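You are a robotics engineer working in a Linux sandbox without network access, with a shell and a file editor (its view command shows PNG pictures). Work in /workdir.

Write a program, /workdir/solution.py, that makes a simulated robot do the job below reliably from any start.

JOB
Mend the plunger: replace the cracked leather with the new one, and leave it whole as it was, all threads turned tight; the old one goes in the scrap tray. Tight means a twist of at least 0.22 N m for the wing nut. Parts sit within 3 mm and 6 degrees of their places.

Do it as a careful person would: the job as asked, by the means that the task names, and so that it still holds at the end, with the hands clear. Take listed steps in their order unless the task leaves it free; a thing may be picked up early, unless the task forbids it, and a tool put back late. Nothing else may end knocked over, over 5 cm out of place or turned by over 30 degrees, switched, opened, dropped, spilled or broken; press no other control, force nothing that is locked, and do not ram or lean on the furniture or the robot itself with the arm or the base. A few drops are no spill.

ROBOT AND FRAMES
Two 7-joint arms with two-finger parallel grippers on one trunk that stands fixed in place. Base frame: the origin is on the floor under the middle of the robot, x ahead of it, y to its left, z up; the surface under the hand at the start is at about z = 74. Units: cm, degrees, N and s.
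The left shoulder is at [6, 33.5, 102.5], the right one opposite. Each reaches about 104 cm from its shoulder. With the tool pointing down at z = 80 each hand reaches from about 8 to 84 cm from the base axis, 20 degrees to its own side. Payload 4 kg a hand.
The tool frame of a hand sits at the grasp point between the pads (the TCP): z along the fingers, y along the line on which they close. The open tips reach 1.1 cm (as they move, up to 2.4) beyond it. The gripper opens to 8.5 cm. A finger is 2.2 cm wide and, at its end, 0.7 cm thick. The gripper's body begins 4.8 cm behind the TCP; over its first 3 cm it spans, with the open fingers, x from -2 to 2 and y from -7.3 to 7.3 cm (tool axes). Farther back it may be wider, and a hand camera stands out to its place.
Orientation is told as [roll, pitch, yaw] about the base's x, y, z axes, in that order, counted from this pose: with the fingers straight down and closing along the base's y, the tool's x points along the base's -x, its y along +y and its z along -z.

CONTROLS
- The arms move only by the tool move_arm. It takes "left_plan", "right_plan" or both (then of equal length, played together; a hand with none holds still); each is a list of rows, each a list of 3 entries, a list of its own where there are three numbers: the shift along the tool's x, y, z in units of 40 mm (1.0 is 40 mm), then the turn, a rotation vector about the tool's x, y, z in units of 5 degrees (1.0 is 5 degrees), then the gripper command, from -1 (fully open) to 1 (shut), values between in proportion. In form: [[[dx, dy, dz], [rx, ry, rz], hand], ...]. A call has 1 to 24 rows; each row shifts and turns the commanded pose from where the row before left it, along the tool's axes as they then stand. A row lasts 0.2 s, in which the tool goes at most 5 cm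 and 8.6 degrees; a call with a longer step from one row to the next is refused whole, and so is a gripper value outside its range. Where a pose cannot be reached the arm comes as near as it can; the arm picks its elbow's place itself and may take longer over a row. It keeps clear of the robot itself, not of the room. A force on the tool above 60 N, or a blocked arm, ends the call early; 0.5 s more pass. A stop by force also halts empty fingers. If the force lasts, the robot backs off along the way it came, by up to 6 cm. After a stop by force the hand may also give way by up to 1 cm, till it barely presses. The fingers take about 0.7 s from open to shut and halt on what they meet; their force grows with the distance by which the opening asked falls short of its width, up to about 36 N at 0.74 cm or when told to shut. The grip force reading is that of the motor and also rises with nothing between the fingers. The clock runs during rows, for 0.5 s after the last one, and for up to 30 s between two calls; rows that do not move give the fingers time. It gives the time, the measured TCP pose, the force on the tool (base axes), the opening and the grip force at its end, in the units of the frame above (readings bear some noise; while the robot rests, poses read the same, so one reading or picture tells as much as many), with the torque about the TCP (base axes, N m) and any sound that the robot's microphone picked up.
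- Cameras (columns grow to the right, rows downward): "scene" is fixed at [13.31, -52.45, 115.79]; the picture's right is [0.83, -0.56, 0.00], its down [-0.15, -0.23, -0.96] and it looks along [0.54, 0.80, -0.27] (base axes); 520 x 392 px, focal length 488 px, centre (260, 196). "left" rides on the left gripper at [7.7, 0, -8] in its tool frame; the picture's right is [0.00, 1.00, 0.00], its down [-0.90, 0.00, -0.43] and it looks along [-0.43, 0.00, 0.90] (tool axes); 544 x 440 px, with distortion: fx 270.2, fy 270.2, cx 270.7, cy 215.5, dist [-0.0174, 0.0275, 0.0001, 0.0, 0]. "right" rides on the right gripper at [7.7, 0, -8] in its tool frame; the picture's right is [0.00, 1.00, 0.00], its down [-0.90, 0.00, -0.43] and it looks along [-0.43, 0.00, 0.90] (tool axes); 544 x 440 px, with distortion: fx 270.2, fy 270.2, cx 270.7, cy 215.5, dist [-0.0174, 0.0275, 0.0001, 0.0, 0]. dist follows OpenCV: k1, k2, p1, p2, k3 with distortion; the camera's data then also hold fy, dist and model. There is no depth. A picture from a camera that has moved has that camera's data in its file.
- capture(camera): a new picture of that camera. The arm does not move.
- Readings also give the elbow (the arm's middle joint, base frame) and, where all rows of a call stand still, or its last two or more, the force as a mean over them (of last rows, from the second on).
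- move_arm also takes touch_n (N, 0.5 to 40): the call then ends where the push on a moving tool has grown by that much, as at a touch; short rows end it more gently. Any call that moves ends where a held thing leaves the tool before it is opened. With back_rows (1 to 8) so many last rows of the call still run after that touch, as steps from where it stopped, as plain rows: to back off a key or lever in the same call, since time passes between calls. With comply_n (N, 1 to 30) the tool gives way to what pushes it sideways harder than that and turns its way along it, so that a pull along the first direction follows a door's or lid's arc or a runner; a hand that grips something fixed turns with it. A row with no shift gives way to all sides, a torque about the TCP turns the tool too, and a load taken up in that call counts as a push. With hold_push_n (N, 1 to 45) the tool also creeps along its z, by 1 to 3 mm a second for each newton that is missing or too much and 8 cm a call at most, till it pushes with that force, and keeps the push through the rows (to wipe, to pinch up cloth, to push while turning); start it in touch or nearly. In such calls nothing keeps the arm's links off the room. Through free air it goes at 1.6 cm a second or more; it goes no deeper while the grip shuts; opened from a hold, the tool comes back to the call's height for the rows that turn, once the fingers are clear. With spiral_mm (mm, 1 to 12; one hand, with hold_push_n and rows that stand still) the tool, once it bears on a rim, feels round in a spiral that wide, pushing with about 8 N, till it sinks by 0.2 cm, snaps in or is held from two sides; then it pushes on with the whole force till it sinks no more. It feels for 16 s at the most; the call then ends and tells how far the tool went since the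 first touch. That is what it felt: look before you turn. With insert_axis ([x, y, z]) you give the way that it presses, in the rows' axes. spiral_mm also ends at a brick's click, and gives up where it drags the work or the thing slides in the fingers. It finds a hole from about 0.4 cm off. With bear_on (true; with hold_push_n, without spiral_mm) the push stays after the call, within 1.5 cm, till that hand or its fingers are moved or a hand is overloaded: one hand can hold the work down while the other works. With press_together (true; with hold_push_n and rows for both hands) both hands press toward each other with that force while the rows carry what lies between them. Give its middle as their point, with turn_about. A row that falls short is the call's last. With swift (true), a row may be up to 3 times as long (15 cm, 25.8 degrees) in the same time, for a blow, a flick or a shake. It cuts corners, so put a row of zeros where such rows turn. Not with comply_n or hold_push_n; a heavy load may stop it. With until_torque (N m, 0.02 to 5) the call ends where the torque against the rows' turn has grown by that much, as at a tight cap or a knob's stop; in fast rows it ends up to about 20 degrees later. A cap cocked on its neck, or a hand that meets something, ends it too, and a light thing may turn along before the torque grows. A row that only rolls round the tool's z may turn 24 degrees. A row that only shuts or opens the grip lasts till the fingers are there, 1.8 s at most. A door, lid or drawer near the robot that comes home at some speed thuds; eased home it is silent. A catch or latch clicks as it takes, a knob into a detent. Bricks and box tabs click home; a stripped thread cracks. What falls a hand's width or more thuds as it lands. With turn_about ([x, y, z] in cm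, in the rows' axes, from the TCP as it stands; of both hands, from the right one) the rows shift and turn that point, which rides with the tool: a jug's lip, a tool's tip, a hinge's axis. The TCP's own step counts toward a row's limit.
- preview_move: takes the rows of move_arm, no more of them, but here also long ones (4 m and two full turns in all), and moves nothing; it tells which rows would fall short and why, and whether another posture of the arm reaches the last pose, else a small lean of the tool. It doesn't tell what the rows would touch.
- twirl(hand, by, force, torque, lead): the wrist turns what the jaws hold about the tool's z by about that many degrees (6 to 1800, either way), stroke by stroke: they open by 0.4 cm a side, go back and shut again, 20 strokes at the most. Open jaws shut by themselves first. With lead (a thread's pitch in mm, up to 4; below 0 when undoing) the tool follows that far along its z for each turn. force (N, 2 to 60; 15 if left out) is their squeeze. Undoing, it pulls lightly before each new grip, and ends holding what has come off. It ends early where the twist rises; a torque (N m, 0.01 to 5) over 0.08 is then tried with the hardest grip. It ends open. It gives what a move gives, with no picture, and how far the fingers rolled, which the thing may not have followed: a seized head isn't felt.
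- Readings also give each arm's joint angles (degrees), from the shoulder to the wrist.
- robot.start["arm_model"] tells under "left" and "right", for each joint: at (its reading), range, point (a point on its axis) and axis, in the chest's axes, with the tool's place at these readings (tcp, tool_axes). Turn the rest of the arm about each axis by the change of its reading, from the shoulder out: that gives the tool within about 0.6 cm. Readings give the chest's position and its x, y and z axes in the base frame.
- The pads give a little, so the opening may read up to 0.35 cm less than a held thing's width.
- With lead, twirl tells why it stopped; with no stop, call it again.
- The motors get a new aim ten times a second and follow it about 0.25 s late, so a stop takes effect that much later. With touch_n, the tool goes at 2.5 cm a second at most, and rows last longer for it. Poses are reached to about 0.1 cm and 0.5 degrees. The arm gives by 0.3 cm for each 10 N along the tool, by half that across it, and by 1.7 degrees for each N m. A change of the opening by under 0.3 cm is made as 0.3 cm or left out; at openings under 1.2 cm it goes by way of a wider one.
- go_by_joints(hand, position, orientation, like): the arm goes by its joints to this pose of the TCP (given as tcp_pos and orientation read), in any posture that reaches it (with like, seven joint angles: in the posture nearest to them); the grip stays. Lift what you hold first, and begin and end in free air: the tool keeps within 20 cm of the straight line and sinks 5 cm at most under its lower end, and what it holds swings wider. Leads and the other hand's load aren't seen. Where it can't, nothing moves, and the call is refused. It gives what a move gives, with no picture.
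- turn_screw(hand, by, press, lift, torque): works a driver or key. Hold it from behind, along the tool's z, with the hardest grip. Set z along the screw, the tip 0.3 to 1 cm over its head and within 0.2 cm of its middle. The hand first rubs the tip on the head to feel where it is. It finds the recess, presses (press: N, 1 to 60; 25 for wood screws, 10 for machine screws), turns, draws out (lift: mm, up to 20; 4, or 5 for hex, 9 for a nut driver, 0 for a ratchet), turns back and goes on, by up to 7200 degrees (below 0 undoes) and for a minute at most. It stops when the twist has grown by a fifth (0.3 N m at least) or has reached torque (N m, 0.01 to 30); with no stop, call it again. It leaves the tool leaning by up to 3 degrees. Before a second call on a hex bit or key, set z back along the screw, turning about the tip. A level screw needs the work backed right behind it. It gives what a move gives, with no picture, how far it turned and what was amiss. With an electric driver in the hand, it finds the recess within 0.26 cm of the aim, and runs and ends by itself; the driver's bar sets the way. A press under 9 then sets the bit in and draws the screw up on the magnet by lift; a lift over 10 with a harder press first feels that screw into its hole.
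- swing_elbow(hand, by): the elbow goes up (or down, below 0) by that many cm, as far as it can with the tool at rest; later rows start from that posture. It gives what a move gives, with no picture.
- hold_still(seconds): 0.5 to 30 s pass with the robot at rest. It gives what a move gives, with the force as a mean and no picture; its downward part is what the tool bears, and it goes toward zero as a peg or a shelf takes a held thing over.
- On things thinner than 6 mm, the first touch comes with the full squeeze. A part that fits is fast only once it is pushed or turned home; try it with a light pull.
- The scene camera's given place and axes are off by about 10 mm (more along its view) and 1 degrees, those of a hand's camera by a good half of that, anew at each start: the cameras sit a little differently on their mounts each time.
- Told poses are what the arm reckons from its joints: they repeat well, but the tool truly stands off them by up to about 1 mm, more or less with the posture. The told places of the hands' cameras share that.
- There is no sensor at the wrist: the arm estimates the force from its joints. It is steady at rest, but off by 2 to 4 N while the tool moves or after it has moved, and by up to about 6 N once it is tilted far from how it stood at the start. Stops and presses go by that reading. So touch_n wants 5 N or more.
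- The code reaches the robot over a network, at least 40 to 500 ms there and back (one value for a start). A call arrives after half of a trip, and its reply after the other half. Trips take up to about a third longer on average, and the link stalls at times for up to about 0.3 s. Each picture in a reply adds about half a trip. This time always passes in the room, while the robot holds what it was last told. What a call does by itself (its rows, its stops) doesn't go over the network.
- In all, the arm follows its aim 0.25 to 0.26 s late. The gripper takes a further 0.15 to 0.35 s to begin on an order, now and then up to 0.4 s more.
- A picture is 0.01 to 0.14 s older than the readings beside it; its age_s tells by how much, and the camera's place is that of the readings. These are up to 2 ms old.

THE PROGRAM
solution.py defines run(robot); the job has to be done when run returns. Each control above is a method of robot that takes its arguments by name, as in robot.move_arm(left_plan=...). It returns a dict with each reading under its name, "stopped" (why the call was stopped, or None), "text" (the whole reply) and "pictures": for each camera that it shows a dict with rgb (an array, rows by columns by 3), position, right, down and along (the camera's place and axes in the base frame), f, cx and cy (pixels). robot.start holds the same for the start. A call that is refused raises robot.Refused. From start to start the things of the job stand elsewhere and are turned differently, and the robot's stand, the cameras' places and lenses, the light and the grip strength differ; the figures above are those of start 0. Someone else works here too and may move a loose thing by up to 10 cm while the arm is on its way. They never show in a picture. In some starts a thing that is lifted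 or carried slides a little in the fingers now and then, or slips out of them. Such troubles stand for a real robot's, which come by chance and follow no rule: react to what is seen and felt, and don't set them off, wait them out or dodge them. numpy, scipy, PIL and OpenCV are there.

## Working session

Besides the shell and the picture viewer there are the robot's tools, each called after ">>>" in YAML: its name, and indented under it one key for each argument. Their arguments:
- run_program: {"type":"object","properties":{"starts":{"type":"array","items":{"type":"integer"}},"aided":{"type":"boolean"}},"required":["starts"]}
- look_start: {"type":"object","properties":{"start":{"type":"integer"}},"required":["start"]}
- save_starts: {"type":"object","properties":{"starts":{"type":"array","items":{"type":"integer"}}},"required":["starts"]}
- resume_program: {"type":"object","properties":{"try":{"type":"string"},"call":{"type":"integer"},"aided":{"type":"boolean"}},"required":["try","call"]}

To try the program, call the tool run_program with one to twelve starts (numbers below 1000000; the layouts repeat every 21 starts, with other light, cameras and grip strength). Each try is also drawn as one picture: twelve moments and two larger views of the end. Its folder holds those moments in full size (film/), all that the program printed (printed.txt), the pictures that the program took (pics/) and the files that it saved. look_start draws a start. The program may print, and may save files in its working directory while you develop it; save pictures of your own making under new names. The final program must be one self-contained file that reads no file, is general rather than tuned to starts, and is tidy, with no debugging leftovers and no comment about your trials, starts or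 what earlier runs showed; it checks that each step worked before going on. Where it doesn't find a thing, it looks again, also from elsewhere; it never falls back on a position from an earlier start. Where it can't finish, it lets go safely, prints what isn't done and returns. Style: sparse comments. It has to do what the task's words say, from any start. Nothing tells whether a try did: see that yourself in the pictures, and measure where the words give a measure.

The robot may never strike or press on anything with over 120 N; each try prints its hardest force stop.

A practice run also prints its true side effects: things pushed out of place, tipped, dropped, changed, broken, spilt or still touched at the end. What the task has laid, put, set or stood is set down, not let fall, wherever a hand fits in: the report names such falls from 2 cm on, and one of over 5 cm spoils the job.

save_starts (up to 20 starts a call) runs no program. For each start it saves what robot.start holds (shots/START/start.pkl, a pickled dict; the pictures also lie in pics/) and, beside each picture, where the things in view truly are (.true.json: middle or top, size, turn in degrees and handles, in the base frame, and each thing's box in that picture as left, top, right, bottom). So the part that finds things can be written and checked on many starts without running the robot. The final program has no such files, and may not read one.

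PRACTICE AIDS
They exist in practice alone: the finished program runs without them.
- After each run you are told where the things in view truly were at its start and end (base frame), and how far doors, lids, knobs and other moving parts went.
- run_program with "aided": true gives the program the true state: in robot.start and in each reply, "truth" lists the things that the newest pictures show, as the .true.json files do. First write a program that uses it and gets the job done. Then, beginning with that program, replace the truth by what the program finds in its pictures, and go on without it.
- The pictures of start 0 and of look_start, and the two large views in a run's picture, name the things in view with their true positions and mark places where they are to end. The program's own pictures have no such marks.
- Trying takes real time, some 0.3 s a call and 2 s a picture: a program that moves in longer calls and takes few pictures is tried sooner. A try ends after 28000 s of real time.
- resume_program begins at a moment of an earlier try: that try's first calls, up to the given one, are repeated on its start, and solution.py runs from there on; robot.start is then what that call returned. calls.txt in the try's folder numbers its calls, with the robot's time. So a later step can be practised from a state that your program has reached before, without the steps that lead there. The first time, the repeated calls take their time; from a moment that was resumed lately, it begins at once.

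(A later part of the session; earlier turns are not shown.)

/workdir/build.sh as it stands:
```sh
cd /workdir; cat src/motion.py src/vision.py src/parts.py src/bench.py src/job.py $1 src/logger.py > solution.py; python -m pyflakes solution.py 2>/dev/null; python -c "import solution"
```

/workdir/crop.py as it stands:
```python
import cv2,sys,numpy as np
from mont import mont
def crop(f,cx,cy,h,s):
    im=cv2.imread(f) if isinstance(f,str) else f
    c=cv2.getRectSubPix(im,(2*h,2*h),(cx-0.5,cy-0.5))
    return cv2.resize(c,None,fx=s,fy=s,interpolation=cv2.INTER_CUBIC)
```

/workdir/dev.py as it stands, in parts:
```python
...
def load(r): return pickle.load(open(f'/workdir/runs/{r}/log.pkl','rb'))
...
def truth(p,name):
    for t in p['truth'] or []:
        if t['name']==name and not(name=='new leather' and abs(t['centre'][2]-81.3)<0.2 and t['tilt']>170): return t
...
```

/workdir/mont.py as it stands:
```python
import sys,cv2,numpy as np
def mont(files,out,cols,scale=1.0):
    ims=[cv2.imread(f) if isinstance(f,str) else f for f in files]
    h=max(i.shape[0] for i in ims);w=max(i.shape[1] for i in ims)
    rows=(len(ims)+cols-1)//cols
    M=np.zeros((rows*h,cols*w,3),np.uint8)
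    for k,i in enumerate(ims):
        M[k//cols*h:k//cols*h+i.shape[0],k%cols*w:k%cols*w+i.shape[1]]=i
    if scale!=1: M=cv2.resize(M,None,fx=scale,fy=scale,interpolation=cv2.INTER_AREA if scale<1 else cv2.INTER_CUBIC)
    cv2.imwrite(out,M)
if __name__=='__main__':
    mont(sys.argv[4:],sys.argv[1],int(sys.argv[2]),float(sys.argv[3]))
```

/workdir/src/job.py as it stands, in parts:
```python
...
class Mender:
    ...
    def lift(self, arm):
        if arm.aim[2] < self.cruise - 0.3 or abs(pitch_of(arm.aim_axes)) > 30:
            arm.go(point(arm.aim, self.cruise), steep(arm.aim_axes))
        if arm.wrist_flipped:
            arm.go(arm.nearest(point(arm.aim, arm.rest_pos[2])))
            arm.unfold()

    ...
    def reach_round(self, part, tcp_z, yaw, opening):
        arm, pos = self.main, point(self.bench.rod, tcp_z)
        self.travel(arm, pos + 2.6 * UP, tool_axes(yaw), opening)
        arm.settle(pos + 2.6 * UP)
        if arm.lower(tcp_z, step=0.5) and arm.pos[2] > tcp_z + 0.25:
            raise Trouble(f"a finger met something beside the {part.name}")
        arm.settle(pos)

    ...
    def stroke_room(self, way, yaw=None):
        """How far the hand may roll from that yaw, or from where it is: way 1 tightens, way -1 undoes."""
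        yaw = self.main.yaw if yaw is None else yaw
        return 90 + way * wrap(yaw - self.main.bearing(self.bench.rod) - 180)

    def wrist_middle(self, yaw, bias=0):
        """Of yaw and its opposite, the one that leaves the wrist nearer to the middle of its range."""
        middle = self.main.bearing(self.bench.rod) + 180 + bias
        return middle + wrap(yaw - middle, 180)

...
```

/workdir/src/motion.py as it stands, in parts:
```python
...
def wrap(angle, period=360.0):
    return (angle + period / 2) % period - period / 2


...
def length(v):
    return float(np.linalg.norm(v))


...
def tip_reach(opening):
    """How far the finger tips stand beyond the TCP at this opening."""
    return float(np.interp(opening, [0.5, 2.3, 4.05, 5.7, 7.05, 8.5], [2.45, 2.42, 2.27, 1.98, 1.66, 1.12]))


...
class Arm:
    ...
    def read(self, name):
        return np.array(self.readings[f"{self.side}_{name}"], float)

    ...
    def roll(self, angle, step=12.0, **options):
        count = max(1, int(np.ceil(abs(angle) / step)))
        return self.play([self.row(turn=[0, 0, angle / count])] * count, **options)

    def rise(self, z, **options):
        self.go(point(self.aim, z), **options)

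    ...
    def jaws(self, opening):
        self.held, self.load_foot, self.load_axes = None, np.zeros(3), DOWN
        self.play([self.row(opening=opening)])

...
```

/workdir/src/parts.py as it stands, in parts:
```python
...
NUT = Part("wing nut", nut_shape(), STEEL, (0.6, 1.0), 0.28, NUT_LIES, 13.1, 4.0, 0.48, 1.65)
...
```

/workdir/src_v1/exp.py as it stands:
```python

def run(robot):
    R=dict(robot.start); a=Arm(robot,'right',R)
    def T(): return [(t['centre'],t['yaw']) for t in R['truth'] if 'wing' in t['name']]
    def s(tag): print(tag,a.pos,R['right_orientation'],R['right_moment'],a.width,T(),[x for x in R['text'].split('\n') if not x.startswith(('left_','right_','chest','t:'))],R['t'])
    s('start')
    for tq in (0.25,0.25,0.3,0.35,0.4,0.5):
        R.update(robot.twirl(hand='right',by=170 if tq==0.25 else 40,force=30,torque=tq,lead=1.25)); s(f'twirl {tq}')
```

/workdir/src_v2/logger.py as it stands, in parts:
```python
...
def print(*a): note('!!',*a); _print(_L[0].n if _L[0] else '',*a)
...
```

```bash
cd /workdir && cat > fk.py <<'E'
from dev import *
for r in sys.argv[1:]:
    r=os.path.basename(r); C=[c for c in load(r)['calls'] if 'tighten_nut' in c['tag'] or 'let_go' in c['tag'] and c['n']>380]
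    print('==',r)
    for c in C:
        s=c['side']; t=truth(c,'wing nut') if 'truth' in c else None
        tag=c['tag'].split('/')
        print(c['n'],'/'.join(tag[3:-1])[:40],'z%.2f'%c[s+'_tcp_pos'][2],'yaw%.0f'%c[s+'_orientation'][2],'M%.2f'%c[s+'_moment'][2],'F',np.round(c[s+'_ft_force']),'w%.2f'%c[s+'_width'],'g%.0f'%c[s+'_grasp_force'],'nut',t and t['yaw'],(c['stopped'] or '')[:100])
E
python fk.py runs/040_start23 runs/040_start33
```

```text
== 040_start23
375 push_wings/reach_round/travel/lift/go z92.56 yaw-119 M-0.20 F [-1.  1. -0.] w5.75 g0 nut 151.0 
376 push_wings/reach_round/travel/go z93.00 yaw151 M-0.22 F [0. 1. 0.] w2.25 g0 nut 151.0 
377 push_wings/reach_round/settle/go z93.00 yaw151 M-0.21 F [0. 1. 0.] w2.25 g0 nut 151.0 
378 push_wings/reach_round/lower/feel z90.42 yaw151 M-0.09 F [1. 2. 1.] w2.25 g0 nut 151.0 
379 push_wings/reach_round/settle/go z90.43 yaw151 M-0.08 F [1. 2. 1.] w2.25 g0 nut 151.0 
380 push_wings/reach_round/settle/go z90.42 yaw151 M-0.09 F [1. 2. 1.] w2.25 g0 nut 151.0 
381 push_wings/roll z90.40 yaw127 M-0.10 F [0. 0. 0.] w2.25 g0 nut 151.0 
382 push_wings/roll z90.36 yaw122 M0.00 F [1. 1. 1.] w2.25 g0 nut 151.0 
383 push_wings/roll z90.37 yaw118 M-0.02 F [-0.  1.  1.] w2.25 g0 nut 151.0 
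384 push_wings/roll z90.39 yaw113 M-0.08 F [-1.  0.  2.] w2.25 g0 nut 151.0 
385 push_wings/roll z90.40 yaw108 M-0.10 F [0. 2. 0.] w2.29 g1 nut 146.0 
386 push_wings/roll z90.40 yaw103 M-0.15 F [0. 0. 0.] w2.29 g1 nut 142.0 
387 push_wings/roll z90.40 yaw97 M-0.09 F [-0.  1.  2.] w2.29 g1 nut 136.0 
388 push_wings/roll z90.40 yaw92 M-0.03 F [0. 1. 0.] w2.29 g1 nut 131.0 
389 push_wings/roll z90.40 yaw88 M-0.08 F [0. 0. 0.] w2.29 g1 nut 127.0 
390 push_wings/roll z90.40 yaw82 M-0.03 F [-0.  1.  1.] w2.29 g1 nut 121.0 
391 push_wings/roll z90.41 yaw108 M-0.12 F [0. 1. 0.] w2.25 g0 nut 121.0 
392 lift/go z92.52 yaw107 M-0.22 F [-1.  0. -0.] w2.25 g0 nut 121.0 
393 jaws z92.55 yaw107 M-0.22 F [-1.  0. -0.] w8.53 g0 nut 121.0 
395 push_wings/reach_round/travel/go z92.86 yaw-65 M-0.04 F [0. 2. 1.] w2.21 g0 nut 121.0 
396 push_wings/reach_round/travel/go z92.86 yaw-57 M-0.13 F [1. 2. 1.] w2.21 g0 nut 121.0 
397 push_wings/reach_round/settle/go z92.87 yaw-57 M-0.12 F [1. 2. 1.] w2.21 g0 nut 121.0 
398 push_wings/reach_round/lower/feel z90.25 yaw-57 M-0.01 F [-0.  2.  2.] w2.21 g0 nut 121.0 
399 push_wings/reach_round/settle/go z90.29 yaw-57 M-0.02 F [-0.  2.  2.] w2.21 g0 nut 121.0 
400 push_wings/roll z90.28 yaw-81 M-0.12 F [1. 2. 0.] w2.21 g0 nut 121.0 
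401 push_wings/roll z90.26 yaw-86 M-0.11 F [ 0.  3. -0.] w2.21 g0 nut 121.0 
402 push_wings/roll z90.26 yaw-91 M-0.16 F [ 2.  0. -1.] w2.21 g0 nut 121.0 
403 push_wings/roll z90.30 yaw-96 M-0.07 F [ 1.  0. -0.] w2.21 g0 nut 121.0 
404 push_wings/roll z90.30 yaw-101 M-0.09 F [1. 0. 1.] w2.25 g1 nut 117.0 
405 push_wings/roll z90.30 yaw-106 M-0.02 F [1. 2. 1.] w2.25 g1 nut 112.0 
406 push_wings/roll z90.30 yaw-111 M0.00 F [ 0.  1. -1.] w2.25 g0 nut 107.0 
407 push_wings/roll z90.30 yaw-116 M0.00 F [1. 1. 0.] w2.25 g1 nut 102.0 
408 push_wings/roll z90.29 yaw-121 M-0.04 F [ 1.  1. -0.] w2.25 g1 nut 98.0 
409 push_wings/roll z90.29 yaw-126 M-0.04 F [0. 0. 1.] w2.25 g1 nut 93.0 
410 push_wings/roll z90.27 yaw-131 M-0.04 F [ 1.  1. -0.] w2.25 g1 nut 87.0 
411 push_wings/roll z90.27 yaw-136 M-0.08 F [-0.  0.  0.] w2.25 g1 nut 82.0 
412 push_wings/roll z90.25 yaw-141 M-0.11 F [ 1.  1. -0.] w2.25 g1 nut 77.0 
413 push_wings/roll z90.25 yaw-146 M-0.10 F [1. 0. 1.] w2.25 g1 nut 72.0 
414 push_wings/roll z90.25 yaw-151 M-0.10 F [ 1.  2. -0.] w2.25 g1 nut 67.0 
415 push_wings/roll z90.24 yaw-156 M-0.11 F [-0. -0.  0.] w2.25 g1 nut 63.0 
416 push_wings/roll z90.25 yaw-161 M-0.05 F [0. 1. 1.] w2.25 g0 nut 57.0 
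417 push_wings/roll z90.26 yaw-166 M0.01 F [2. 0. 1.] w2.25 g1 nut 52.0 
418 push_wings/roll z90.25 yaw-171 M-0.01 F [-0.  1.  1.] w2.25 g1 nut 47.0 
419 push_wings/roll z90.25 yaw-176 M-0.03 F [0. 0. 0.] w2.25 g1 nut 42.0 
420 push_wings/roll z90.25 yaw179 M-0.04 F [1. 2. 0.] w2.21 g1 nut 37.0 
421 push_wings/roll z90.25 yaw174 M0.02 F [1. 2. 0.] w2.25 g1 nut 32.0 
422 push_wings/roll z90.25 yaw169 M0.02 F [-0.  2. -0.] w2.25 g1 nut 27.0 
423 push_wings/roll z90.24 yaw164 M-0.04 F [1. 1. 1.] w2.25 g0 nut 22.0 
424 push_wings/roll z90.24 yaw159 M-0.07 F [0. 1. 1.] w2.25 g1 nut 17.0 
425 push_wings/roll z90.24 yaw154 M-0.03 F [1. 0. 1.] w2.25 g1 nut 12.0 
426 push_wings/roll z90.24 yaw149 M-0.01 F [-0.  1. -0.] w2.25 g1 nut 8.0 
427 push_wings/roll z90.24 yaw144 M0.01 F [-0.  1. -0.] w2.25 g1 nut 2.0 
428 push_wings/roll z90.24 yaw139 M-0.04 F [-0.  1.  1.] w2.25 g1 nut -2.0 
429 push_wings/roll z90.24 yaw134 M-0.09 F [1. 1. 2.] w2.25 g0 nut -8.0 
430 push_wings/roll z90.24 yaw129 M-0.08 F [ 1.  1. -0.] w2.25 g1 nut -13.0 
431 push_wings/roll z90.23 yaw124 M-0.06 F [0. 1. 0.] w2.25 g1 nut -17.0 
432 push_wings/roll z90.23 yaw119 M-0.04 F [-0.  2.  1.] w2.25 g0 nut -23.0 
433 push_wings/roll z90.23 yaw114 M-0.04 F [ 2.  1. -0.] w2.25 g1 nut -27.0 
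434 push_wings/roll z90.23 yaw109 M-0.02 F [-1.  0.  0.] w2.25 g1 nut -33.0 
435 push_wings/roll z90.23 yaw104 M0.02 F [-0.  1.  0.] w2.25 g1 nut -38.0 
436 push_wings/roll z90.23 yaw99 M0.02 F [2. 1. 1.] w2.25 g2 nut -42.0 
437 push_wings/roll z90.23 yaw94 M-0.06 F [-0.  2. -0.] w2.25 g1 nut -47.0 
438 push_wings/roll z90.23 yaw89 M-0.06 F [1. 1. 0.] w2.25 g1 nut -52.0 
439 push_wings/roll z90.23 yaw84 M-0.04 F [ 1.  2. -0.] w2.29 g2 nut -57.0 
440 push_wings/roll z90.20 yaw109 M-0.05 F [ 1.  0. -1.] w2.21 g0 nut -57.0 
441 lift/go z92.53 yaw109 M-0.15 F [2. 1. 1.] w2.21 g0 nut -57.0 
442 jaws z92.49 yaw109 M-0.10 F [2. 1. 1.] w8.53 g0 nut -57.0 
444 push_wings/reach_round/travel/go z92.63 yaw-65 M-0.05 F [ 0.  1. -0.] w2.25 g0 nut -57.0 
445 push_wings/reach_round/travel/go z92.76 yaw-57 M-0.04 F [ 1.  0. -0.] w2.25 g0 nut -57.0 
446 push_wings/reach_round/settle/go z92.76 yaw-58 M-0.05 F [ 1.  0. -0.] w2.25 g0 nut -57.0 
447 push_wings/reach_round/lower/feel z90.16 yaw-58 M0.06 F [1. 0. 2.] w2.25 g0 nut -57.0 
448 push_wings/reach_round/settle/go z90.17 yaw-58 M0.08 F [1. 0. 2.] w2.25 g0 nut -57.0 
449 push_wings/roll z90.09 yaw-82 M0.11 F [1. 1. 1.] w2.25 g0 nut -57.0 
450 push_wings/roll z90.21 yaw-86 M-0.04 F [ 1.  2. -0.] w2.25 g0 nut -57.0 
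451 push_wings/roll z90.08 yaw-91 M0.00 F [ 0.  0. -1.] w2.25 g0 nut -57.0 
452 push_wings/roll z90.16 yaw-96 M0.05 F [1. 0. 0.] w2.29 g1 nut -57.0 
453 push_wings/roll z90.16 yaw-101 M0.12 F [1. 2. 0.] w2.31 g1 nut -61.0 
454 push_wings/roll z90.16 yaw-106 M0.16 F [1. 0. 0.] w2.31 g2 nut -66.0 
455 push_wings/roll z90.17 yaw-111 M0.11 F [ 2.  1. -0.] w1.95 g5 nut -77.0 
456 push_wings/roll z90.16 yaw-116 M0.21 F [ 2.  0. -0.] w1.99 g5 nut -81.0 
457 push_wings/roll z90.16 yaw-121 M0.20 F [ 0. -0.  0.] w2.04 g7 nut -85.0 
458 push_wings/roll z90.16 yaw-126 M0.39 F [1. 1. 1.] w2.08 g7 nut -89.0 
459 push_wings/roll z90.16 yaw-131 M0.46 F [-0. -1. -0.] w2.12 g10 nut -93.0 
460 push_wings/roll z90.16 yaw-136 M0.53 F [1. 0. 0.] w2.16 g11 nut -98.0 
461 push_wings/roll z90.16 yaw-142 M0.00 F [1. 1. 1.] w2.79 g2 nut -101.0 stopped in row 2 (right hand): the held thing left the tool; the commanded pose is now the measured 
462 release/jaws z90.16 yaw-141 M0.00 F [1. 1. 0.] w4.51 g0 nut -101.0 
463 rise/go z92.60 yaw-141 M-0.02 F [0. 1. 0.] w4.51 g0 nut -101.0 
465 push_wings/reach_round/travel/go z92.83 yaw-100 M-0.19 F [0. 1. 0.] w2.21 g0 nut -101.0 
466 push_wings/reach_round/settle/go z92.82 yaw-100 M-0.20 F [0. 1. 0.] w2.21 g0 nut -101.0 
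467 push_wings/reach_round/lower/feel z90.27 yaw-100 M0.00 F [1. 1. 1.] w2.21 g0 nut -101.0 
468 push_wings/reach_round/settle/go z90.28 yaw-100 M0.00 F [1. 0. 1.] w2.21 g0 nut -101.0 
469 push_wings/roll z90.32 yaw-124 M-0.12 F [2. 0. 0.] w2.21 g0 nut -101.0 
470 push_wings/roll z90.22 yaw-129 M-0.08 F [1. 1. 0.] w2.21 g0 nut -101.0 
471 push_wings/roll z90.22 yaw-134 M0.00 F [1. 2. 1.] w2.21 g0 nut -101.0 
472 push_wings/roll z90.22 yaw-139 M-0.10 F [2. 1. 0.] w2.21 g0 nut -101.0 
473 push_wings/roll z90.25 yaw-143 M0.49 F [2. 1. 0.] w2.39 g19 nut -102.0 
474 push_wings/roll z90.24 yaw-119 M-0.01 F [-0. -0.  1.] w2.25 g0 nut -102.0 stopped in row 3 (right hand): the held thing left the tool; the commanded pose is now the measured 
475 lift/go z92.54 yaw-119 M-0.09 F [0. 1. 1.] w2.25 g0 nut -102.0 
476 jaws z92.57 yaw-119 M-0.09 F [0. 1. 0.] w8.48 g0 nut -102.0 
== 040_start33
355 push_wings/reach_round/travel/lift/go z92.53 yaw-129 M0.06 F [-0.  0.  1.] w5.77 g0 nut 143.0 
356 push_wings/reach_round/travel/go z93.08 yaw-37 M0.00 F [-1. -0. -0.] w2.24 g0 nut 143.0 
357 push_wings/reach_round/settle/go z93.04 yaw-37 M0.00 F [-1. -0. -0.] w2.24 g0 nut 143.0 
358 push_wings/reach_round/settle/go z92.98 yaw-37 M0.05 F [-0. -0. -0.] w2.24 g0 nut 143.0 
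359 push_wings/reach_round/lower/feel z90.39 yaw-37 M0.11 F [-1. -1.  2.] w2.24 g0 nut 143.0 
360 push_wings/reach_round/settle/go z90.43 yaw-37 M0.10 F [-1. -1.  2.] w2.24 g0 nut 143.0 
361 push_wings/roll z90.38 yaw-61 M0.05 F [-1. -0.  2.] w2.24 g0 nut 143.0 
362 push_wings/roll z90.41 yaw-66 M0.06 F [-1.  0.  0.] w2.24 g0 nut 143.0 
363 push_wings/roll z90.41 yaw-71 M0.01 F [-1.  0.  0.] w2.24 g0 nut 143.0 
364 push_wings/roll z90.42 yaw-76 M0.11 F [-0.  1.  0.] w2.24 g0 nut 143.0 
365 push_wings/roll z90.42 yaw-81 M0.13 F [-0.  0.  1.] w2.27 g1 nut 138.0 
366 push_wings/roll z90.42 yaw-86 M0.11 F [0. 0. 1.] w2.27 g0 nut 133.0 
367 push_wings/roll z90.42 yaw-91 M0.12 F [-0.  1.  1.] w2.27 g1 nut 128.0 
368 push_wings/roll z90.41 yaw-96 M0.10 F [-0. -2.  2.] w2.27 g1 nut 123.0 
369 push_wings/roll z90.41 yaw-101 M0.06 F [2. 1. 1.] w2.27 g1 nut 118.0 
370 push_wings/roll z90.41 yaw-106 M-0.09 F [2. 0. 2.] w2.27 g1 nut 113.0 
371 push_wings/roll z90.41 yaw-111 M0.01 F [ 2. -0.  2.] w2.27 g0 nut 108.0 
372 push_wings/roll z90.41 yaw-116 M0.02 F [1. 0. 1.] w2.27 g1 nut 103.0 
373 push_wings/roll z90.40 yaw-121 M0.08 F [ 1. -0.  1.] w2.27 g1 nut 98.0 
374 push_wings/roll z90.41 yaw-126 M-0.02 F [ 1. -0.  0.] w2.27 g1 nut 93.0 
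375 push_wings/roll z90.41 yaw-131 M0.03 F [2. 0. 1.] w2.27 g0 nut 88.0 
376 push_wings/roll z90.40 yaw-136 M0.05 F [ 2. -1.  1.] w2.27 g1 nut 83.0 
377 push_wings/roll z90.40 yaw-141 M0.11 F [ 1. -1.  1.] w2.27 g0 nut 78.0 
378 push_wings/roll z90.40 yaw-146 M0.02 F [ 2. -1.  1.] w2.27 g2 nut 72.0 
379 push_wings/roll z90.40 yaw-151 M0.01 F [ 1. -1.  1.] w2.27 g1 nut 67.0 
380 push_wings/roll z90.40 yaw-156 M0.05 F [ 2. -2.  2.] w2.27 g0 nut 61.0 
381 push_wings/roll z90.40 yaw-161 M0.01 F [ 2. -1.  1.] w2.27 g0 nut 57.0 
382 push_wings/roll z90.38 yaw-166 M0.11 F [ 2. -1. -1.] w2.27 g1 nut 53.0 
383 push_wings/roll z90.38 yaw-171 M0.17 F [ 1. -2. -1.] w2.27 g1 nut 48.0 
384 push_wings/roll z90.37 yaw-176 M0.09 F [ 1. -2. -0.] w2.27 g0 nut 43.0 
385 push_wings/roll z90.37 yaw179 M0.01 F [ 0. -2.  0.] w2.27 g1 nut 38.0 
386 push_wings/roll z90.37 yaw174 M0.01 F [ 1. -1.  1.] w2.27 g1 nut 33.0 
387 push_wings/roll z90.37 yaw169 M0.00 F [ 0. -1.  1.] w2.27 g1 nut 28.0 
388 push_wings/roll z90.37 yaw164 M0.08 F [-1. -1.  1.] w2.27 g1 nut 23.0 
389 push_wings/roll z90.36 yaw159 M0.08 F [-1. -1.  1.] w2.27 g0 nut 18.0 
390 push_wings/roll z90.36 yaw154 M0.06 F [-0. -0.  1.] w2.27 g1 nut 13.0 
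391 push_wings/roll z90.36 yaw149 M0.12 F [-0. -1.  1.] w2.27 g1 nut 8.0 
392 push_wings/roll z90.36 yaw144 M0.04 F [-1.  0.  1.] w2.27 g1 nut 3.0 
393 push_wings/roll z90.36 yaw139 M0.06 F [-2.  1.  0.] w2.27 g1 nut -2.0 
394 push_wings/roll z90.36 yaw134 M-0.11 F [-1.  1.  1.] w2.27 g1 nut -7.0 
395 push_wings/roll z90.37 yaw129 M0.08 F [-0.  1.  0.] w2.27 g1 nut -12.0 
396 push_wings/roll z90.37 yaw124 M0.07 F [-0. -0.  1.] w2.27 g1 nut -17.0 
397 push_wings/roll z90.37 yaw119 M0.16 F [-1.  0.  0.] w2.27 g1 nut -22.0 
398 push_wings/roll z90.37 yaw114 M0.13 F [-2.  0.  1.] w2.27 g0 nut -27.0 
399 push_wings/roll z90.37 yaw109 M0.00 F [-1. -0.  1.] w2.27 g1 nut -32.0 
400 push_wings/roll z90.36 yaw104 M0.09 F [-2. -0.  1.] w2.27 g2 nut -37.0 
401 push_wings/roll z90.36 yaw99 M0.13 F [-1. -0.  0.] w2.27 g2 nut -42.0 
402 push_wings/roll z90.36 yaw94 M0.01 F [ 0. -2.  1.] w2.27 g1 nut -47.0 
403 push_wings/roll z90.36 yaw89 M0.16 F [ 1. -0.  0.] w2.27 g1 nut -52.0 
404 push_wings/roll z90.42 yaw114 M-0.05 F [ 1. -0.  0.] w2.24 g0 nut -52.0 
405 lift/go z92.58 yaw114 M-0.02 F [-0. -0.  0.] w2.24 g0 nut -52.0 
406 jaws z92.54 yaw114 M-0.02 F [-0.  0.  1.] w8.50 g0 nut -52.0 
408 push_wings/reach_round/travel/go z92.84 yaw-60 M0.00 F [-1. -1.  0.] w2.24 g0 nut -52.0 
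409 push_wings/reach_round/travel/go z92.80 yaw-52 M0.17 F [-1. -1.  0.] w2.24 g0 nut -52.0 
410 push_wings/reach_round/settle/go z92.78 yaw-52 M0.18 F [-1. -1.  0.] w2.24 g0 nut -52.0 
411 push_wings/reach_round/lower/feel z90.23 yaw-52 M0.01 F [-0. -0.  1.] w2.24 g0 nut -52.0 
412 push_wings/reach_round/settle/go z90.27 yaw-52 M0.01 F [-0. -0.  1.] w2.24 g0 nut -52.0 
413 push_wings/roll z90.28 yaw-76 M0.06 F [ 0. -2.  1.] w2.24 g0 nut -52.0 
414 push_wings/roll z90.21 yaw-80 M-0.06 F [ 1. -1.  1.] w2.24 g0 nut -52.0 
415 push_wings/roll z90.22 yaw-86 M0.10 F [ 1. -1.  0.] w2.24 g0 nut -52.0 
416 push_wings/roll z90.27 yaw-90 M0.01 F [2. 0. 0.] w2.27 g1 nut -52.0 
417 push_wings/roll z90.27 yaw-95 M0.14 F [2. 3. 0.] w2.27 g2 nut -56.0 
418 push_wings/roll z90.27 yaw-100 M0.08 F [2. 2. 0.] w2.31 g2 nut -61.0 
419 push_wings/roll z90.29 yaw-106 M0.12 F [ 2.  1. -1.] w2.31 g2 nut -66.0 
420 push_wings/roll z90.28 yaw-110 M-0.03 F [-1. -0.  0.] w2.24 g1 nut -76.0 
421 push_wings/roll z90.29 yaw-116 M0.16 F [ 1. -1.  1.] w2.27 g2 nut -76.0 
422 push_wings/roll z90.30 yaw-121 M0.21 F [ 3. -1.  0.] w1.99 g6 nut -86.0 
423 push_wings/roll z90.30 yaw-125 M0.38 F [ 2. -2. -0.] w2.03 g7 nut -89.0 
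424 push_wings/roll z90.30 yaw-130 M0.51 F [ 2. -2.  1.] w2.13 g9 nut -93.0 
425 push_wings/roll z90.29 yaw-135 M0.40 F [ 3. -2.  1.] w2.17 g10 nut -97.0 
426 push_wings/roll z90.29 yaw-140 M0.40 F [ 4. -1.  1.] w2.17 g11 nut -102.0 
427 push_wings/roll z90.23 yaw-146 M-0.08 F [-0. -0.  0.] w2.87 g1 nut -106.0 stopped in row 2 (right hand): the held thing left the tool; the commanded pose is now the measured 
428 release/jaws z90.26 yaw-146 M-0.03 F [-1. -1.  0.] w4.58 g0 nut -106.0 
429 rise/go z92.57 yaw-146 M0.01 F [-0.  0. -0.] w4.58 g0 nut -106.0 
431 push_wings/reach_round/travel/go z92.93 yaw-106 M-0.01 F [-0.  0. -0.] w2.20 g0 nut -106.0 
432 push_wings/reach_round/settle/go z92.85 yaw-106 M0.06 F [-0.  0. -0.] w2.20 g0 nut -106.0 
433 push_wings/reach_round/settle/go z92.88 yaw-106 M0.12 F [-1. -0. -0.] w2.20 g0 nut -106.0 
434 push_wings/reach_round/lower/feel z90.31 yaw-106 M0.06 F [1. 0. 1.] w2.20 g0 nut -106.0 
435 push_wings/reach_round/settle/go z90.33 yaw-106 M0.04 F [1. 0. 1.] w2.20 g0 nut -106.0 
436 push_wings/roll z90.31 yaw-130 M-0.05 F [ 0. -1.  1.] w2.20 g0 nut -106.0 
437 push_wings/roll z90.35 yaw-135 M0.05 F [-0. -0. -0.] w2.20 g0 nut -106.0 
438 push_wings/roll z90.32 yaw-140 M0.13 F [-1. -0. -0.] w2.20 g0 nut -106.0 
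439 push_wings/roll z90.25 yaw-145 M0.11 F [ 1.  0. -2.] w2.27 g2 nut -106.0 
440 push_wings/roll z90.27 yaw-149 M0.64 F [ 1.  0. -1.] w2.48 g18 nut -107.0 
441 push_wings/roll z90.47 yaw-125 M0.06 F [-0. -0.  1.] w3.04 g1 nut -107.0 stopped in row 3 (right hand): the held thing left the tool; the commanded pose is now the measured 
442 lift/go z92.45 yaw-125 M-0.06 F [-2. -1.  0.] w2.24 g0 nut -107.0 
443 jaws z92.43 yaw-125 M-0.05 F [-2. -1.  0.] w8.50 g0 nut -107.0 
```

```bash
cd /workdir && for s in 22 29 30 38 39 40; do python fk.py runs/040_start$s | grep -v -E 'lift/go|jaws' | tail -n 13 | cut -c1-130; echo; done
```

```text
409 push_wings/roll z90.27 yaw-78 M-0.07 F [-2. -0.  0.] w2.21 g0 nut -54.0 
410 push_wings/roll z90.26 yaw-83 M-0.08 F [-2.  1.  1.] w2.21 g0 nut -54.0 
411 push_wings/roll z90.27 yaw-88 M-0.05 F [-2. -1. -0.] w2.21 g0 nut -54.0 
412 push_wings/roll z90.29 yaw-93 M0.06 F [-2. -0.  0.] w2.23 g1 nut -54.0 
413 push_wings/roll z90.29 yaw-98 M0.08 F [-0.  1. -0.] w2.28 g2 nut -59.0 
414 push_wings/roll z90.29 yaw-103 M0.08 F [-1.  2.  0.] w2.28 g2 nut -64.0 
415 push_wings/roll z90.28 yaw-108 M0.10 F [-1. -1.  1.] w2.28 g2 nut -68.0 
416 push_wings/roll z90.28 yaw-112 M0.19 F [-2.  0.  0.] w2.33 g3 nut -73.0 
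417 push_wings/roll z90.28 yaw-117 M0.17 F [-2.  1.  1.] w2.35 g4 nut -77.0 
418 push_wings/roll z90.29 yaw-122 M0.30 F [-0. -0. -0.] w2.11 g9 nut -85.0 
419 push_wings/roll z90.29 yaw-127 M0.38 F [-1.  0.  0.] w2.16 g9 nut -90.0 
420 push_wings/roll z90.29 yaw-132 M0.45 F [-1. -1. -1.] w2.16 g10 nut -94.0 
421 push_wings/roll z90.33 yaw-108 M0.07 F [ 1. -0.  1.] w2.21 g0 nut -94.0 stopped in row 3 (right hand): the held thing left the

441 push_wings/reach_round/settle/go z90.26 yaw-60 M0.20 F [0. 2. 0.] w2.20 g0 nut -59.0 
442 push_wings/roll z90.23 yaw-84 M0.19 F [-2. -0. -2.] w2.20 g0 nut -59.0 
443 push_wings/roll z90.21 yaw-89 M0.04 F [-1. -1. -1.] w2.20 g0 nut -59.0 
444 push_wings/roll z90.23 yaw-94 M0.09 F [-0. -1. -0.] w2.20 g0 nut -59.0 
445 push_wings/roll z90.23 yaw-98 M0.14 F [ 1. -1.  0.] w2.24 g2 nut -60.0 
446 push_wings/roll z90.23 yaw-103 M0.17 F [2. 0. 1.] w2.28 g3 nut -64.0 
447 push_wings/roll z90.22 yaw-108 M0.16 F [ 2. -1. -1.] w2.32 g3 nut -69.0 
448 push_wings/roll z90.22 yaw-113 M0.27 F [-1.  1.  0.] w2.37 g2 nut -73.0 
449 push_wings/roll z90.23 yaw-118 M0.25 F [-0.  0. -1.] w2.37 g0 nut -83.0 
450 push_wings/roll z90.25 yaw-123 M0.02 F [-0. -1. -1.] w2.39 g0 nut -86.0 
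451 push_wings/roll z90.24 yaw-128 M0.07 F [-0. -1. -1.] w2.09 g0 nut -91.0 
452 push_wings/roll z90.24 yaw-132 M0.73 F [ 2.  2. -1.] w1.92 g20 nut -99.0 
453 push_wings/roll z90.24 yaw-109 M0.08 F [ 1.  0. -2.] w2.37 g0 nut -99.0 

409 push_wings/roll z90.35 yaw-78 M0.16 F [2. 1. 1.] w2.24 g0 nut -44.0 
410 push_wings/roll z90.31 yaw-82 M0.13 F [3. 1. 1.] w2.27 g1 nut -44.0 
411 push_wings/roll z90.31 yaw-88 M-0.06 F [1. 0. 1.] w2.32 g1 nut -48.0 
412 push_wings/roll z90.30 yaw-92 M0.08 F [1. 0. 0.] w2.32 g2 nut -53.0 
413 push_wings/roll z90.30 yaw-97 M0.16 F [ 1.  1. -2.] w2.32 g1 nut -58.0 
414 push_wings/roll z90.31 yaw-102 M-0.04 F [ 1.  1. -0.] w2.32 g0 nut -72.0 
415 push_wings/roll z90.30 yaw-108 M-0.02 F [1. 2. 0.] w2.32 g0 nut -72.0 
416 push_wings/roll z90.31 yaw-112 M0.11 F [2. 1. 0.] w2.43 g0 nut -78.0 
417 push_wings/roll z90.30 yaw-117 M0.13 F [ 0. -0. -0.] w2.27 g2 nut -78.0 
418 push_wings/roll z90.31 yaw-122 M0.13 F [ 2. -0.  0.] w2.13 g0 nut -85.0 
419 push_wings/roll z90.32 yaw-127 M0.46 F [ 1. -1.  0.] w2.00 g17 nut -92.0 
420 push_wings/roll z90.38 yaw-131 M0.61 F [1. 1. 1.] w2.13 g18 nut -94.0 
421 push_wings/roll z90.39 yaw-108 M0.14 F [1. 1. 0.] w2.16 g0 nut -94.0 

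399 push_wings/reach_round/settle/go z92.78 yaw-78 M-0.08 F [ 1.  1. -1.] w2.24 g0 nut -78.0 
400 push_wings/reach_round/lower/feel z90.19 yaw-78 M0.05 F [ 0.  0. -0.] w2.24 g0 nut -78.0 
401 push_wings/reach_round/settle/go z90.24 yaw-78 M0.05 F [ 1.  0. -0.] w2.24 g0 nut -78.0 
402 push_wings/reach_round/settle/go z90.21 yaw-78 M-0.04 F [ 0.  1. -1.] w2.24 g0 nut -78.0 
403 push_wings/reach_round/settle/go z90.23 yaw-78 M-0.04 F [ 0.  1. -1.] w2.24 g0 nut -78.0 
404 push_wings/reach_round/settle/go z90.11 yaw-78 M-0.01 F [ 1.  0. -1.] w2.24 g0 nut -78.0 
405 push_wings/roll z90.10 yaw-102 M0.06 F [-0.  1.  0.] w2.24 g0 nut -78.0 
406 push_wings/roll z90.17 yaw-107 M-0.05 F [-0.  0.  0.] w2.24 g0 nut -78.0 
407 push_wings/roll z90.17 yaw-112 M-0.05 F [-0. -0. -1.] w2.24 g0 nut -78.0 
408 push_wings/roll z90.18 yaw-117 M-0.10 F [-0.  0. -1.] w2.28 g1 nut -78.0 
409 push_wings/roll z90.19 yaw-122 M-0.08 F [ 0.  0. -0.] w2.16 g0 nut -86.0 
410 push_wings/roll z90.16 yaw-127 M-0.02 F [-1.  1. -1.] w3.04 g0 nut -90.0 
411 push_wings/roll z90.20 yaw-102 M0.02 F [ 0. -0. -1.] w2.20 g0 nut -90.0 

429 push_wings/roll z90.31 yaw-139 M0.07 F [ 0. -2.  1.] w3.13 g0 nut -99.0 stopped in row 2 (right hand): the held thing left the
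431 rise/go z92.52 yaw-139 M-0.18 F [ 0. -1.  1.] w4.81 g0 nut -99.0 
433 push_wings/reach_round/travel/go z92.99 yaw-99 M0.04 F [ 0. -1.  0.] w2.21 g0 nut -99.0 
434 push_wings/reach_round/settle/go z92.96 yaw-99 M0.04 F [ 0. -1.  0.] w2.21 g0 nut -99.0 
435 push_wings/reach_round/settle/go z92.83 yaw-99 M0.04 F [ 0. -2.  1.] w2.21 g0 nut -99.0 
436 push_wings/reach_round/lower/feel z90.25 yaw-99 M0.17 F [ 1. -1.  2.] w2.21 g0 nut -99.0 
437 push_wings/reach_round/settle/go z90.25 yaw-99 M0.16 F [ 1. -1.  2.] w2.21 g0 nut -99.0 
438 push_wings/roll z90.32 yaw-123 M0.14 F [ 0. -2.  3.] w2.21 g0 nut -99.0 
439 push_wings/roll z90.23 yaw-128 M0.08 F [1. 0. 1.] w2.21 g0 nut -99.0 
440 push_wings/roll z90.32 yaw-133 M0.15 F [ 1. -0.  1.] w2.21 g0 nut -99.0 
441 push_wings/roll z90.31 yaw-137 M0.16 F [ 1. -0.  2.] w2.23 g1 nut -99.0 
442 push_wings/roll z90.30 yaw-142 M0.78 F [ 1. -1.  2.] w1.96 g23 nut -107.0 
443 push_wings/roll z90.29 yaw-118 M0.23 F [ 1. -0.  2.] w2.12 g0 nut -107.0 

383 push_wings/roll z90.30 yaw102 M-0.09 F [0. 0. 1.] w2.25 g0 nut -79.0 
384 push_wings/roll z90.29 yaw126 M-0.07 F [ 2. -2.  1.] w2.25 g0 nut -79.0 
388 push_wings/reach_round/travel/go z92.97 yaw-79 M-0.07 F [ 1. -2.  2.] w2.20 g0 nut -79.0 
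389 push_wings/reach_round/settle/go z92.93 yaw-79 M-0.08 F [ 1. -2.  2.] w2.20 g0 nut -79.0 
390 push_wings/reach_round/lower/feel z90.32 yaw-79 M-0.05 F [ 1. -2.  1.] w2.20 g0 nut -79.0 
391 push_wings/reach_round/settle/go z90.33 yaw-79 M-0.04 F [ 1. -2.  1.] w2.20 g0 nut -79.0 
392 push_wings/roll z90.30 yaw-103 M-0.08 F [ 2. -2.  1.] w2.20 g0 nut -79.0 
393 push_wings/roll z90.33 yaw-108 M-0.02 F [ 2. -2.  1.] w2.20 g0 nut -79.0 
394 push_wings/roll z90.28 yaw-113 M0.00 F [ 3. -2. -1.] w2.20 g0 nut -79.0 
395 push_wings/roll z90.35 yaw-118 M0.03 F [ 0. -1. -1.] w2.27 g1 nut -79.0 
396 push_wings/roll z90.36 yaw-122 M-0.10 F [ 0. -2. -0.] w2.52 g0 nut -85.0 
397 push_wings/roll z90.37 yaw-127 M0.46 F [ 2. -2.  1.] w1.85 g17 nut -94.0 
398 push_wings/roll z90.32 yaw-115 M-0.01 F [ 2. -2.  0.] w2.33 g0 nut -94.0 stopped in row 2 (right hand): the held thing left th
```

```bash
cd /workdir && cat src/exp.py src/twist.py ed.py; grep -n "" runs/040_start23/calls.txt | sed -n 370,378p; for s in 22 29 30 33 38 39 40; do python fk.py runs/040_start$s | head -2 | cut -c1-100; done
```

```text
def run(robot):
    M=Mender(robot); a=M.main; R=a.readings; B=M.bench
    def T(): return [t for t in R['truth'] if t['name']=='wing nut'][0]
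    M.view_from(a,(48,-5),8); a.rise(M.cruise+7); B.rod=np.array(T()['centre'][:2]); y0=T()['yaw']
    q=B.at(B.rod,13.7+tip_reach(2.2)); M.travel(a,q+2.6*UP,tool_axes(M.wrist_middle(y0,40)),2.2); a.settle(q+2.5*UP); a.lower(q[2]); D=[]
    for d in [35]+[5]*13+[-40,-40]+[-4]*16:
        y=T()['yaw']; a.play(a.roll_rows(d,2.5)+[a.row()]); m=a.read('moment')[2]
        if 1.5<abs(T()['yaw']-y)<7 and a.width>2.35: D.append((wrap(y0-T()['yaw']),abs(m),np.sign(d)))
    D=np.array(D); print('nut was',y0,'grip',a.read('grasp_force'),*[f"{x:.0f}:{m*s:.2f}" for x,m,s in D])
    for s in (1,-1): print(s,'slope, twist at the end',np.polyfit(*D[D[:,2]==s,:2].T,1).round(3).tolist())

def run(robot):
    M=Mender(robot); a=M.main; R=a.readings; B=M.bench
    def T(): return [t for t in R['truth'] if t['name']=='wing nut'][0]
    M.view_from(a,(48,-5),8); a.rise(M.cruise+7); B.rod=np.array(T()['centre'][:2]); y0=T()['yaw']
    q=B.at(B.rod,13.7+tip_reach(2.2)); M.travel(a,q+2.6*UP,tool_axes(M.wrist_middle(y0,40)),2.2); a.settle(q+2.5*UP); a.lower(q[2]); D=[]
    for d in [35]+[5]*13+[-40,-40]+[-4]*16:
        y=T()['yaw']; a.play(a.roll_rows(d,2.5)+[a.row()]); m=a.read('moment')[2]
        if 1.5<abs(T()['yaw']-y)<7 and a.width>2.35: D.append((wrap(y0-T()['yaw']),abs(m),np.sign(d)))
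    D=np.array(D); print('nut was',y0,'grip',a.read('grasp_force'),*[f"{x:.0f}:{m*s:.2f}" for x,m,s in D])
    for s in (1,-1): print(s,'slope, twist at the end',np.polyfit(*D[D[:,2]==s,:2].T,1).round(3).tolist())
def ed(f,*pairs):
    p='/workdir/src/'+f+'.py'; s=open(p).read()
    for a,b in zip(pairs[::2],pairs[1::2]):
        if isinstance(a,tuple):
            i=s.index(a[0]); j=s.index(a[1],i+1); s=s[:i]+b+s[j:]
        else:
            assert s.count(a)==1,(s.count(a),a); s=s.replace(a,b)
    open(p,'w').write(s)
370:370 674.3 s move_arm
371:371 675.9 s move_arm
372:372 677.1 s move_arm
373:373 677.2 s capture
374:374 677.7 s capture
375:375 679.1 s move_arm
376:376 682.3 s move_arm
377:377 683.4 s move_arm
378:378 685.1 s move_arm
== 040_start22
347 push_wings/reach_round/travel/lift/go z92.49 yaw-124 M-0.03 F [-2.  1.  0.] w5.76 g0 nut 145.0 
== 040_start29
383 push_wings/reach_round/travel/lift/go z92.54 yaw-122 M0.20 F [-1. -0. -2.] w5.75 g0 nut 147.0 
== 040_start30
344 push_wings/reach_round/travel/lift/go z92.48 yaw-133 M0.01 F [1. 0. 1.] w5.75 g0 nut 136.0 
== 040_start33
355 push_wings/reach_round/travel/lift/go z92.53 yaw-129 M0.06 F [-0.  0.  1.] w5.77 g0 nut 143.0 
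== 040_start38
345 push_wings/reach_round/travel/lift/go z92.56 yaw-130 M0.01 F [-0. -1. -1.] w5.76 g0 nut 139.0 
== 040_start39
342 push_wings/reach_round/travel/lift/go z92.58 yaw-120 M0.12 F [ 1. -0.  1.] w5.75 g0 nut 151.0 
== 040_start40
340 push_wings/reach_round/travel/lift/go z92.51 yaw-135 M-0.07 F [ 2. -1.  0.] w5.65 g0 nut 135.0 
```

```bash
cd /workdir && cat > src/exp.py <<'E'

def run(robot):
    M=Mender(robot); a=M.main; R=a.readings; B=M.bench
    def T(): return [t for t in R['truth'] if t['name']=='wing nut'][0]
    a.asked=a.width; a.rise(M.cruise); B.rod=np.array(T()['centre'][:2])
    for k in range(4):
        y0=T()['yaw']; z=T()['centre'][2]-1.1
        M.reach_round(NUT,z+0.4+tip_reach(1.8),M.wrist_middle(y0,40),3.4)
        a.jaws(0); D=[f'w{a.width:.2f} {T()["yaw"]:.0f} {a.twist:.2f} |']
        while M.stroke_room(1)>-20 and a.twist<1.0:
            y=T()['yaw']; st=a.roll(30 if y>-25 else 6,6); D.append(f"{T()['yaw']:.0f}({wrap(T()['yaw']-a.yaw,180):.0f}):{a.twist:.2f}/w{a.width:.2f}/F{length(a.read('ft_force')):.0f}{' '+st[:60] if st else ''}")
        print(*D); tight=a.twist>=1.0
        a.jaws(4.0); print('after',T()['yaw'],a.readings['stopped']); M.lift(a)
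        if tight: break
E
sh build.sh src/exp.py
```

```text
(no output)
```

>>> resume_program:
  try: "040_start23"
  call: 372
  aided: true

```text
start 23: the program ran to its end; ended at 746 s after 53 calls; force stops 0; side effects: none; picture: runs/041_start23/film.png
truly, at the start (base frame, cm): new leather middle [68.0, -10.0, 81.3], turned -90.0 degrees; plunger spacer middle [68.0, -10.0, 82.8], turned -90.0 degrees; new leather middle [63.4, -33.5, 74.8], turned -40.0 degrees; plunger follower middle [68.0, -10.0, 85.0], turned -90.0 degrees; nylon guide disc middle [68.0, -10.0, 86.6], turned -90.0 degrees; wing nut middle [68.0, -10.0, 88.2], turned -90.0 degrees; cracked leather middle [68.0, -10.0, 84.3], turned -90.0 degrees; scrap top [69.0, 17.0, 74.4], turned -90.0 degrees
truly, at the end (base frame, cm): new leather middle [68.0, -10.0, 81.3], turned -90.0 degrees; plunger spacer middle [68.0, -10.0, 82.8], turned -90.0 degrees; new leather middle [68.0, -9.9, 84.3], turned -19.0 degrees; plunger follower middle [68.0, -10.0, 85.0], turned -75.0 degrees; nylon guide disc middle [68.0, -10.0, 86.6], turned -103.0 degrees; wing nut middle [68.0, -10.0, 88.2], turned -162.0 degrees; cracked leather middle [47.1, -6.9, 74.8], turned -88.0 degrees; scrap top [69.0, 17.0, 74.4], turned -90.0 degrees; plunger leaflet middle [92.8, -4.4, 87.3], turned -80.0 degrees; scrap tray middle [69.0, 17.0, 75.2], turned -90.0 degrees
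9 w1.72 151 0.06 | 121(-0):-0.04/w1.72/F3 91(-0):0.09/w1.72/F1 61(-0):-0.05/w1.72/F3
10 after 61.0 None
30 w1.72 61 -0.17 | 31(0):-0.03/w1.72/F3 1(0):0.04/w1.72/F4 -29(0):-0.21/w1.72/F4 -34(1):-0.10/w1.72/F4 -40(1):-0.13/w1.72/F4 -46(1):-0.13/w1.72/F1 -52(1):0.01/w1.72/F1 -58(1):0.03/w1.72/F1 -64(1):0.03/w1.72/F1 -64(7):0.07/w1.68/F2 -69(8):-0.05/w1.68/F4 -74(9):-0.11/w1.64/F3 -79(10):-0.12/w1.64/F4 -111(-16):-0.07/w1.60/F5
31 after -111.0 None
51 w1.76 -111 0.02 | -111(6):0.00/w1.72/F2 -111(12):0.05/w1.68/F4 -111(18):-0.02/w1.68/F5 -111(24):0.06/w1.64/F5 -114(27):0.14/w1.64/F5 -119(28):0.28/w1.64/F5 -125(28):0.40/w1.64/F5 -130(29):0.38/w1.64/F5 -135(30):0.50/w1.64/F6 -141(30):0.63/w1.64/F6 -146(31):0.73/w1.64/F7 -151(32):0.90/w1.68/F5 -157(32):0.99/w1.68/F5 -162(33):1.09/w1.72/F8
52 after -162.0 None
```

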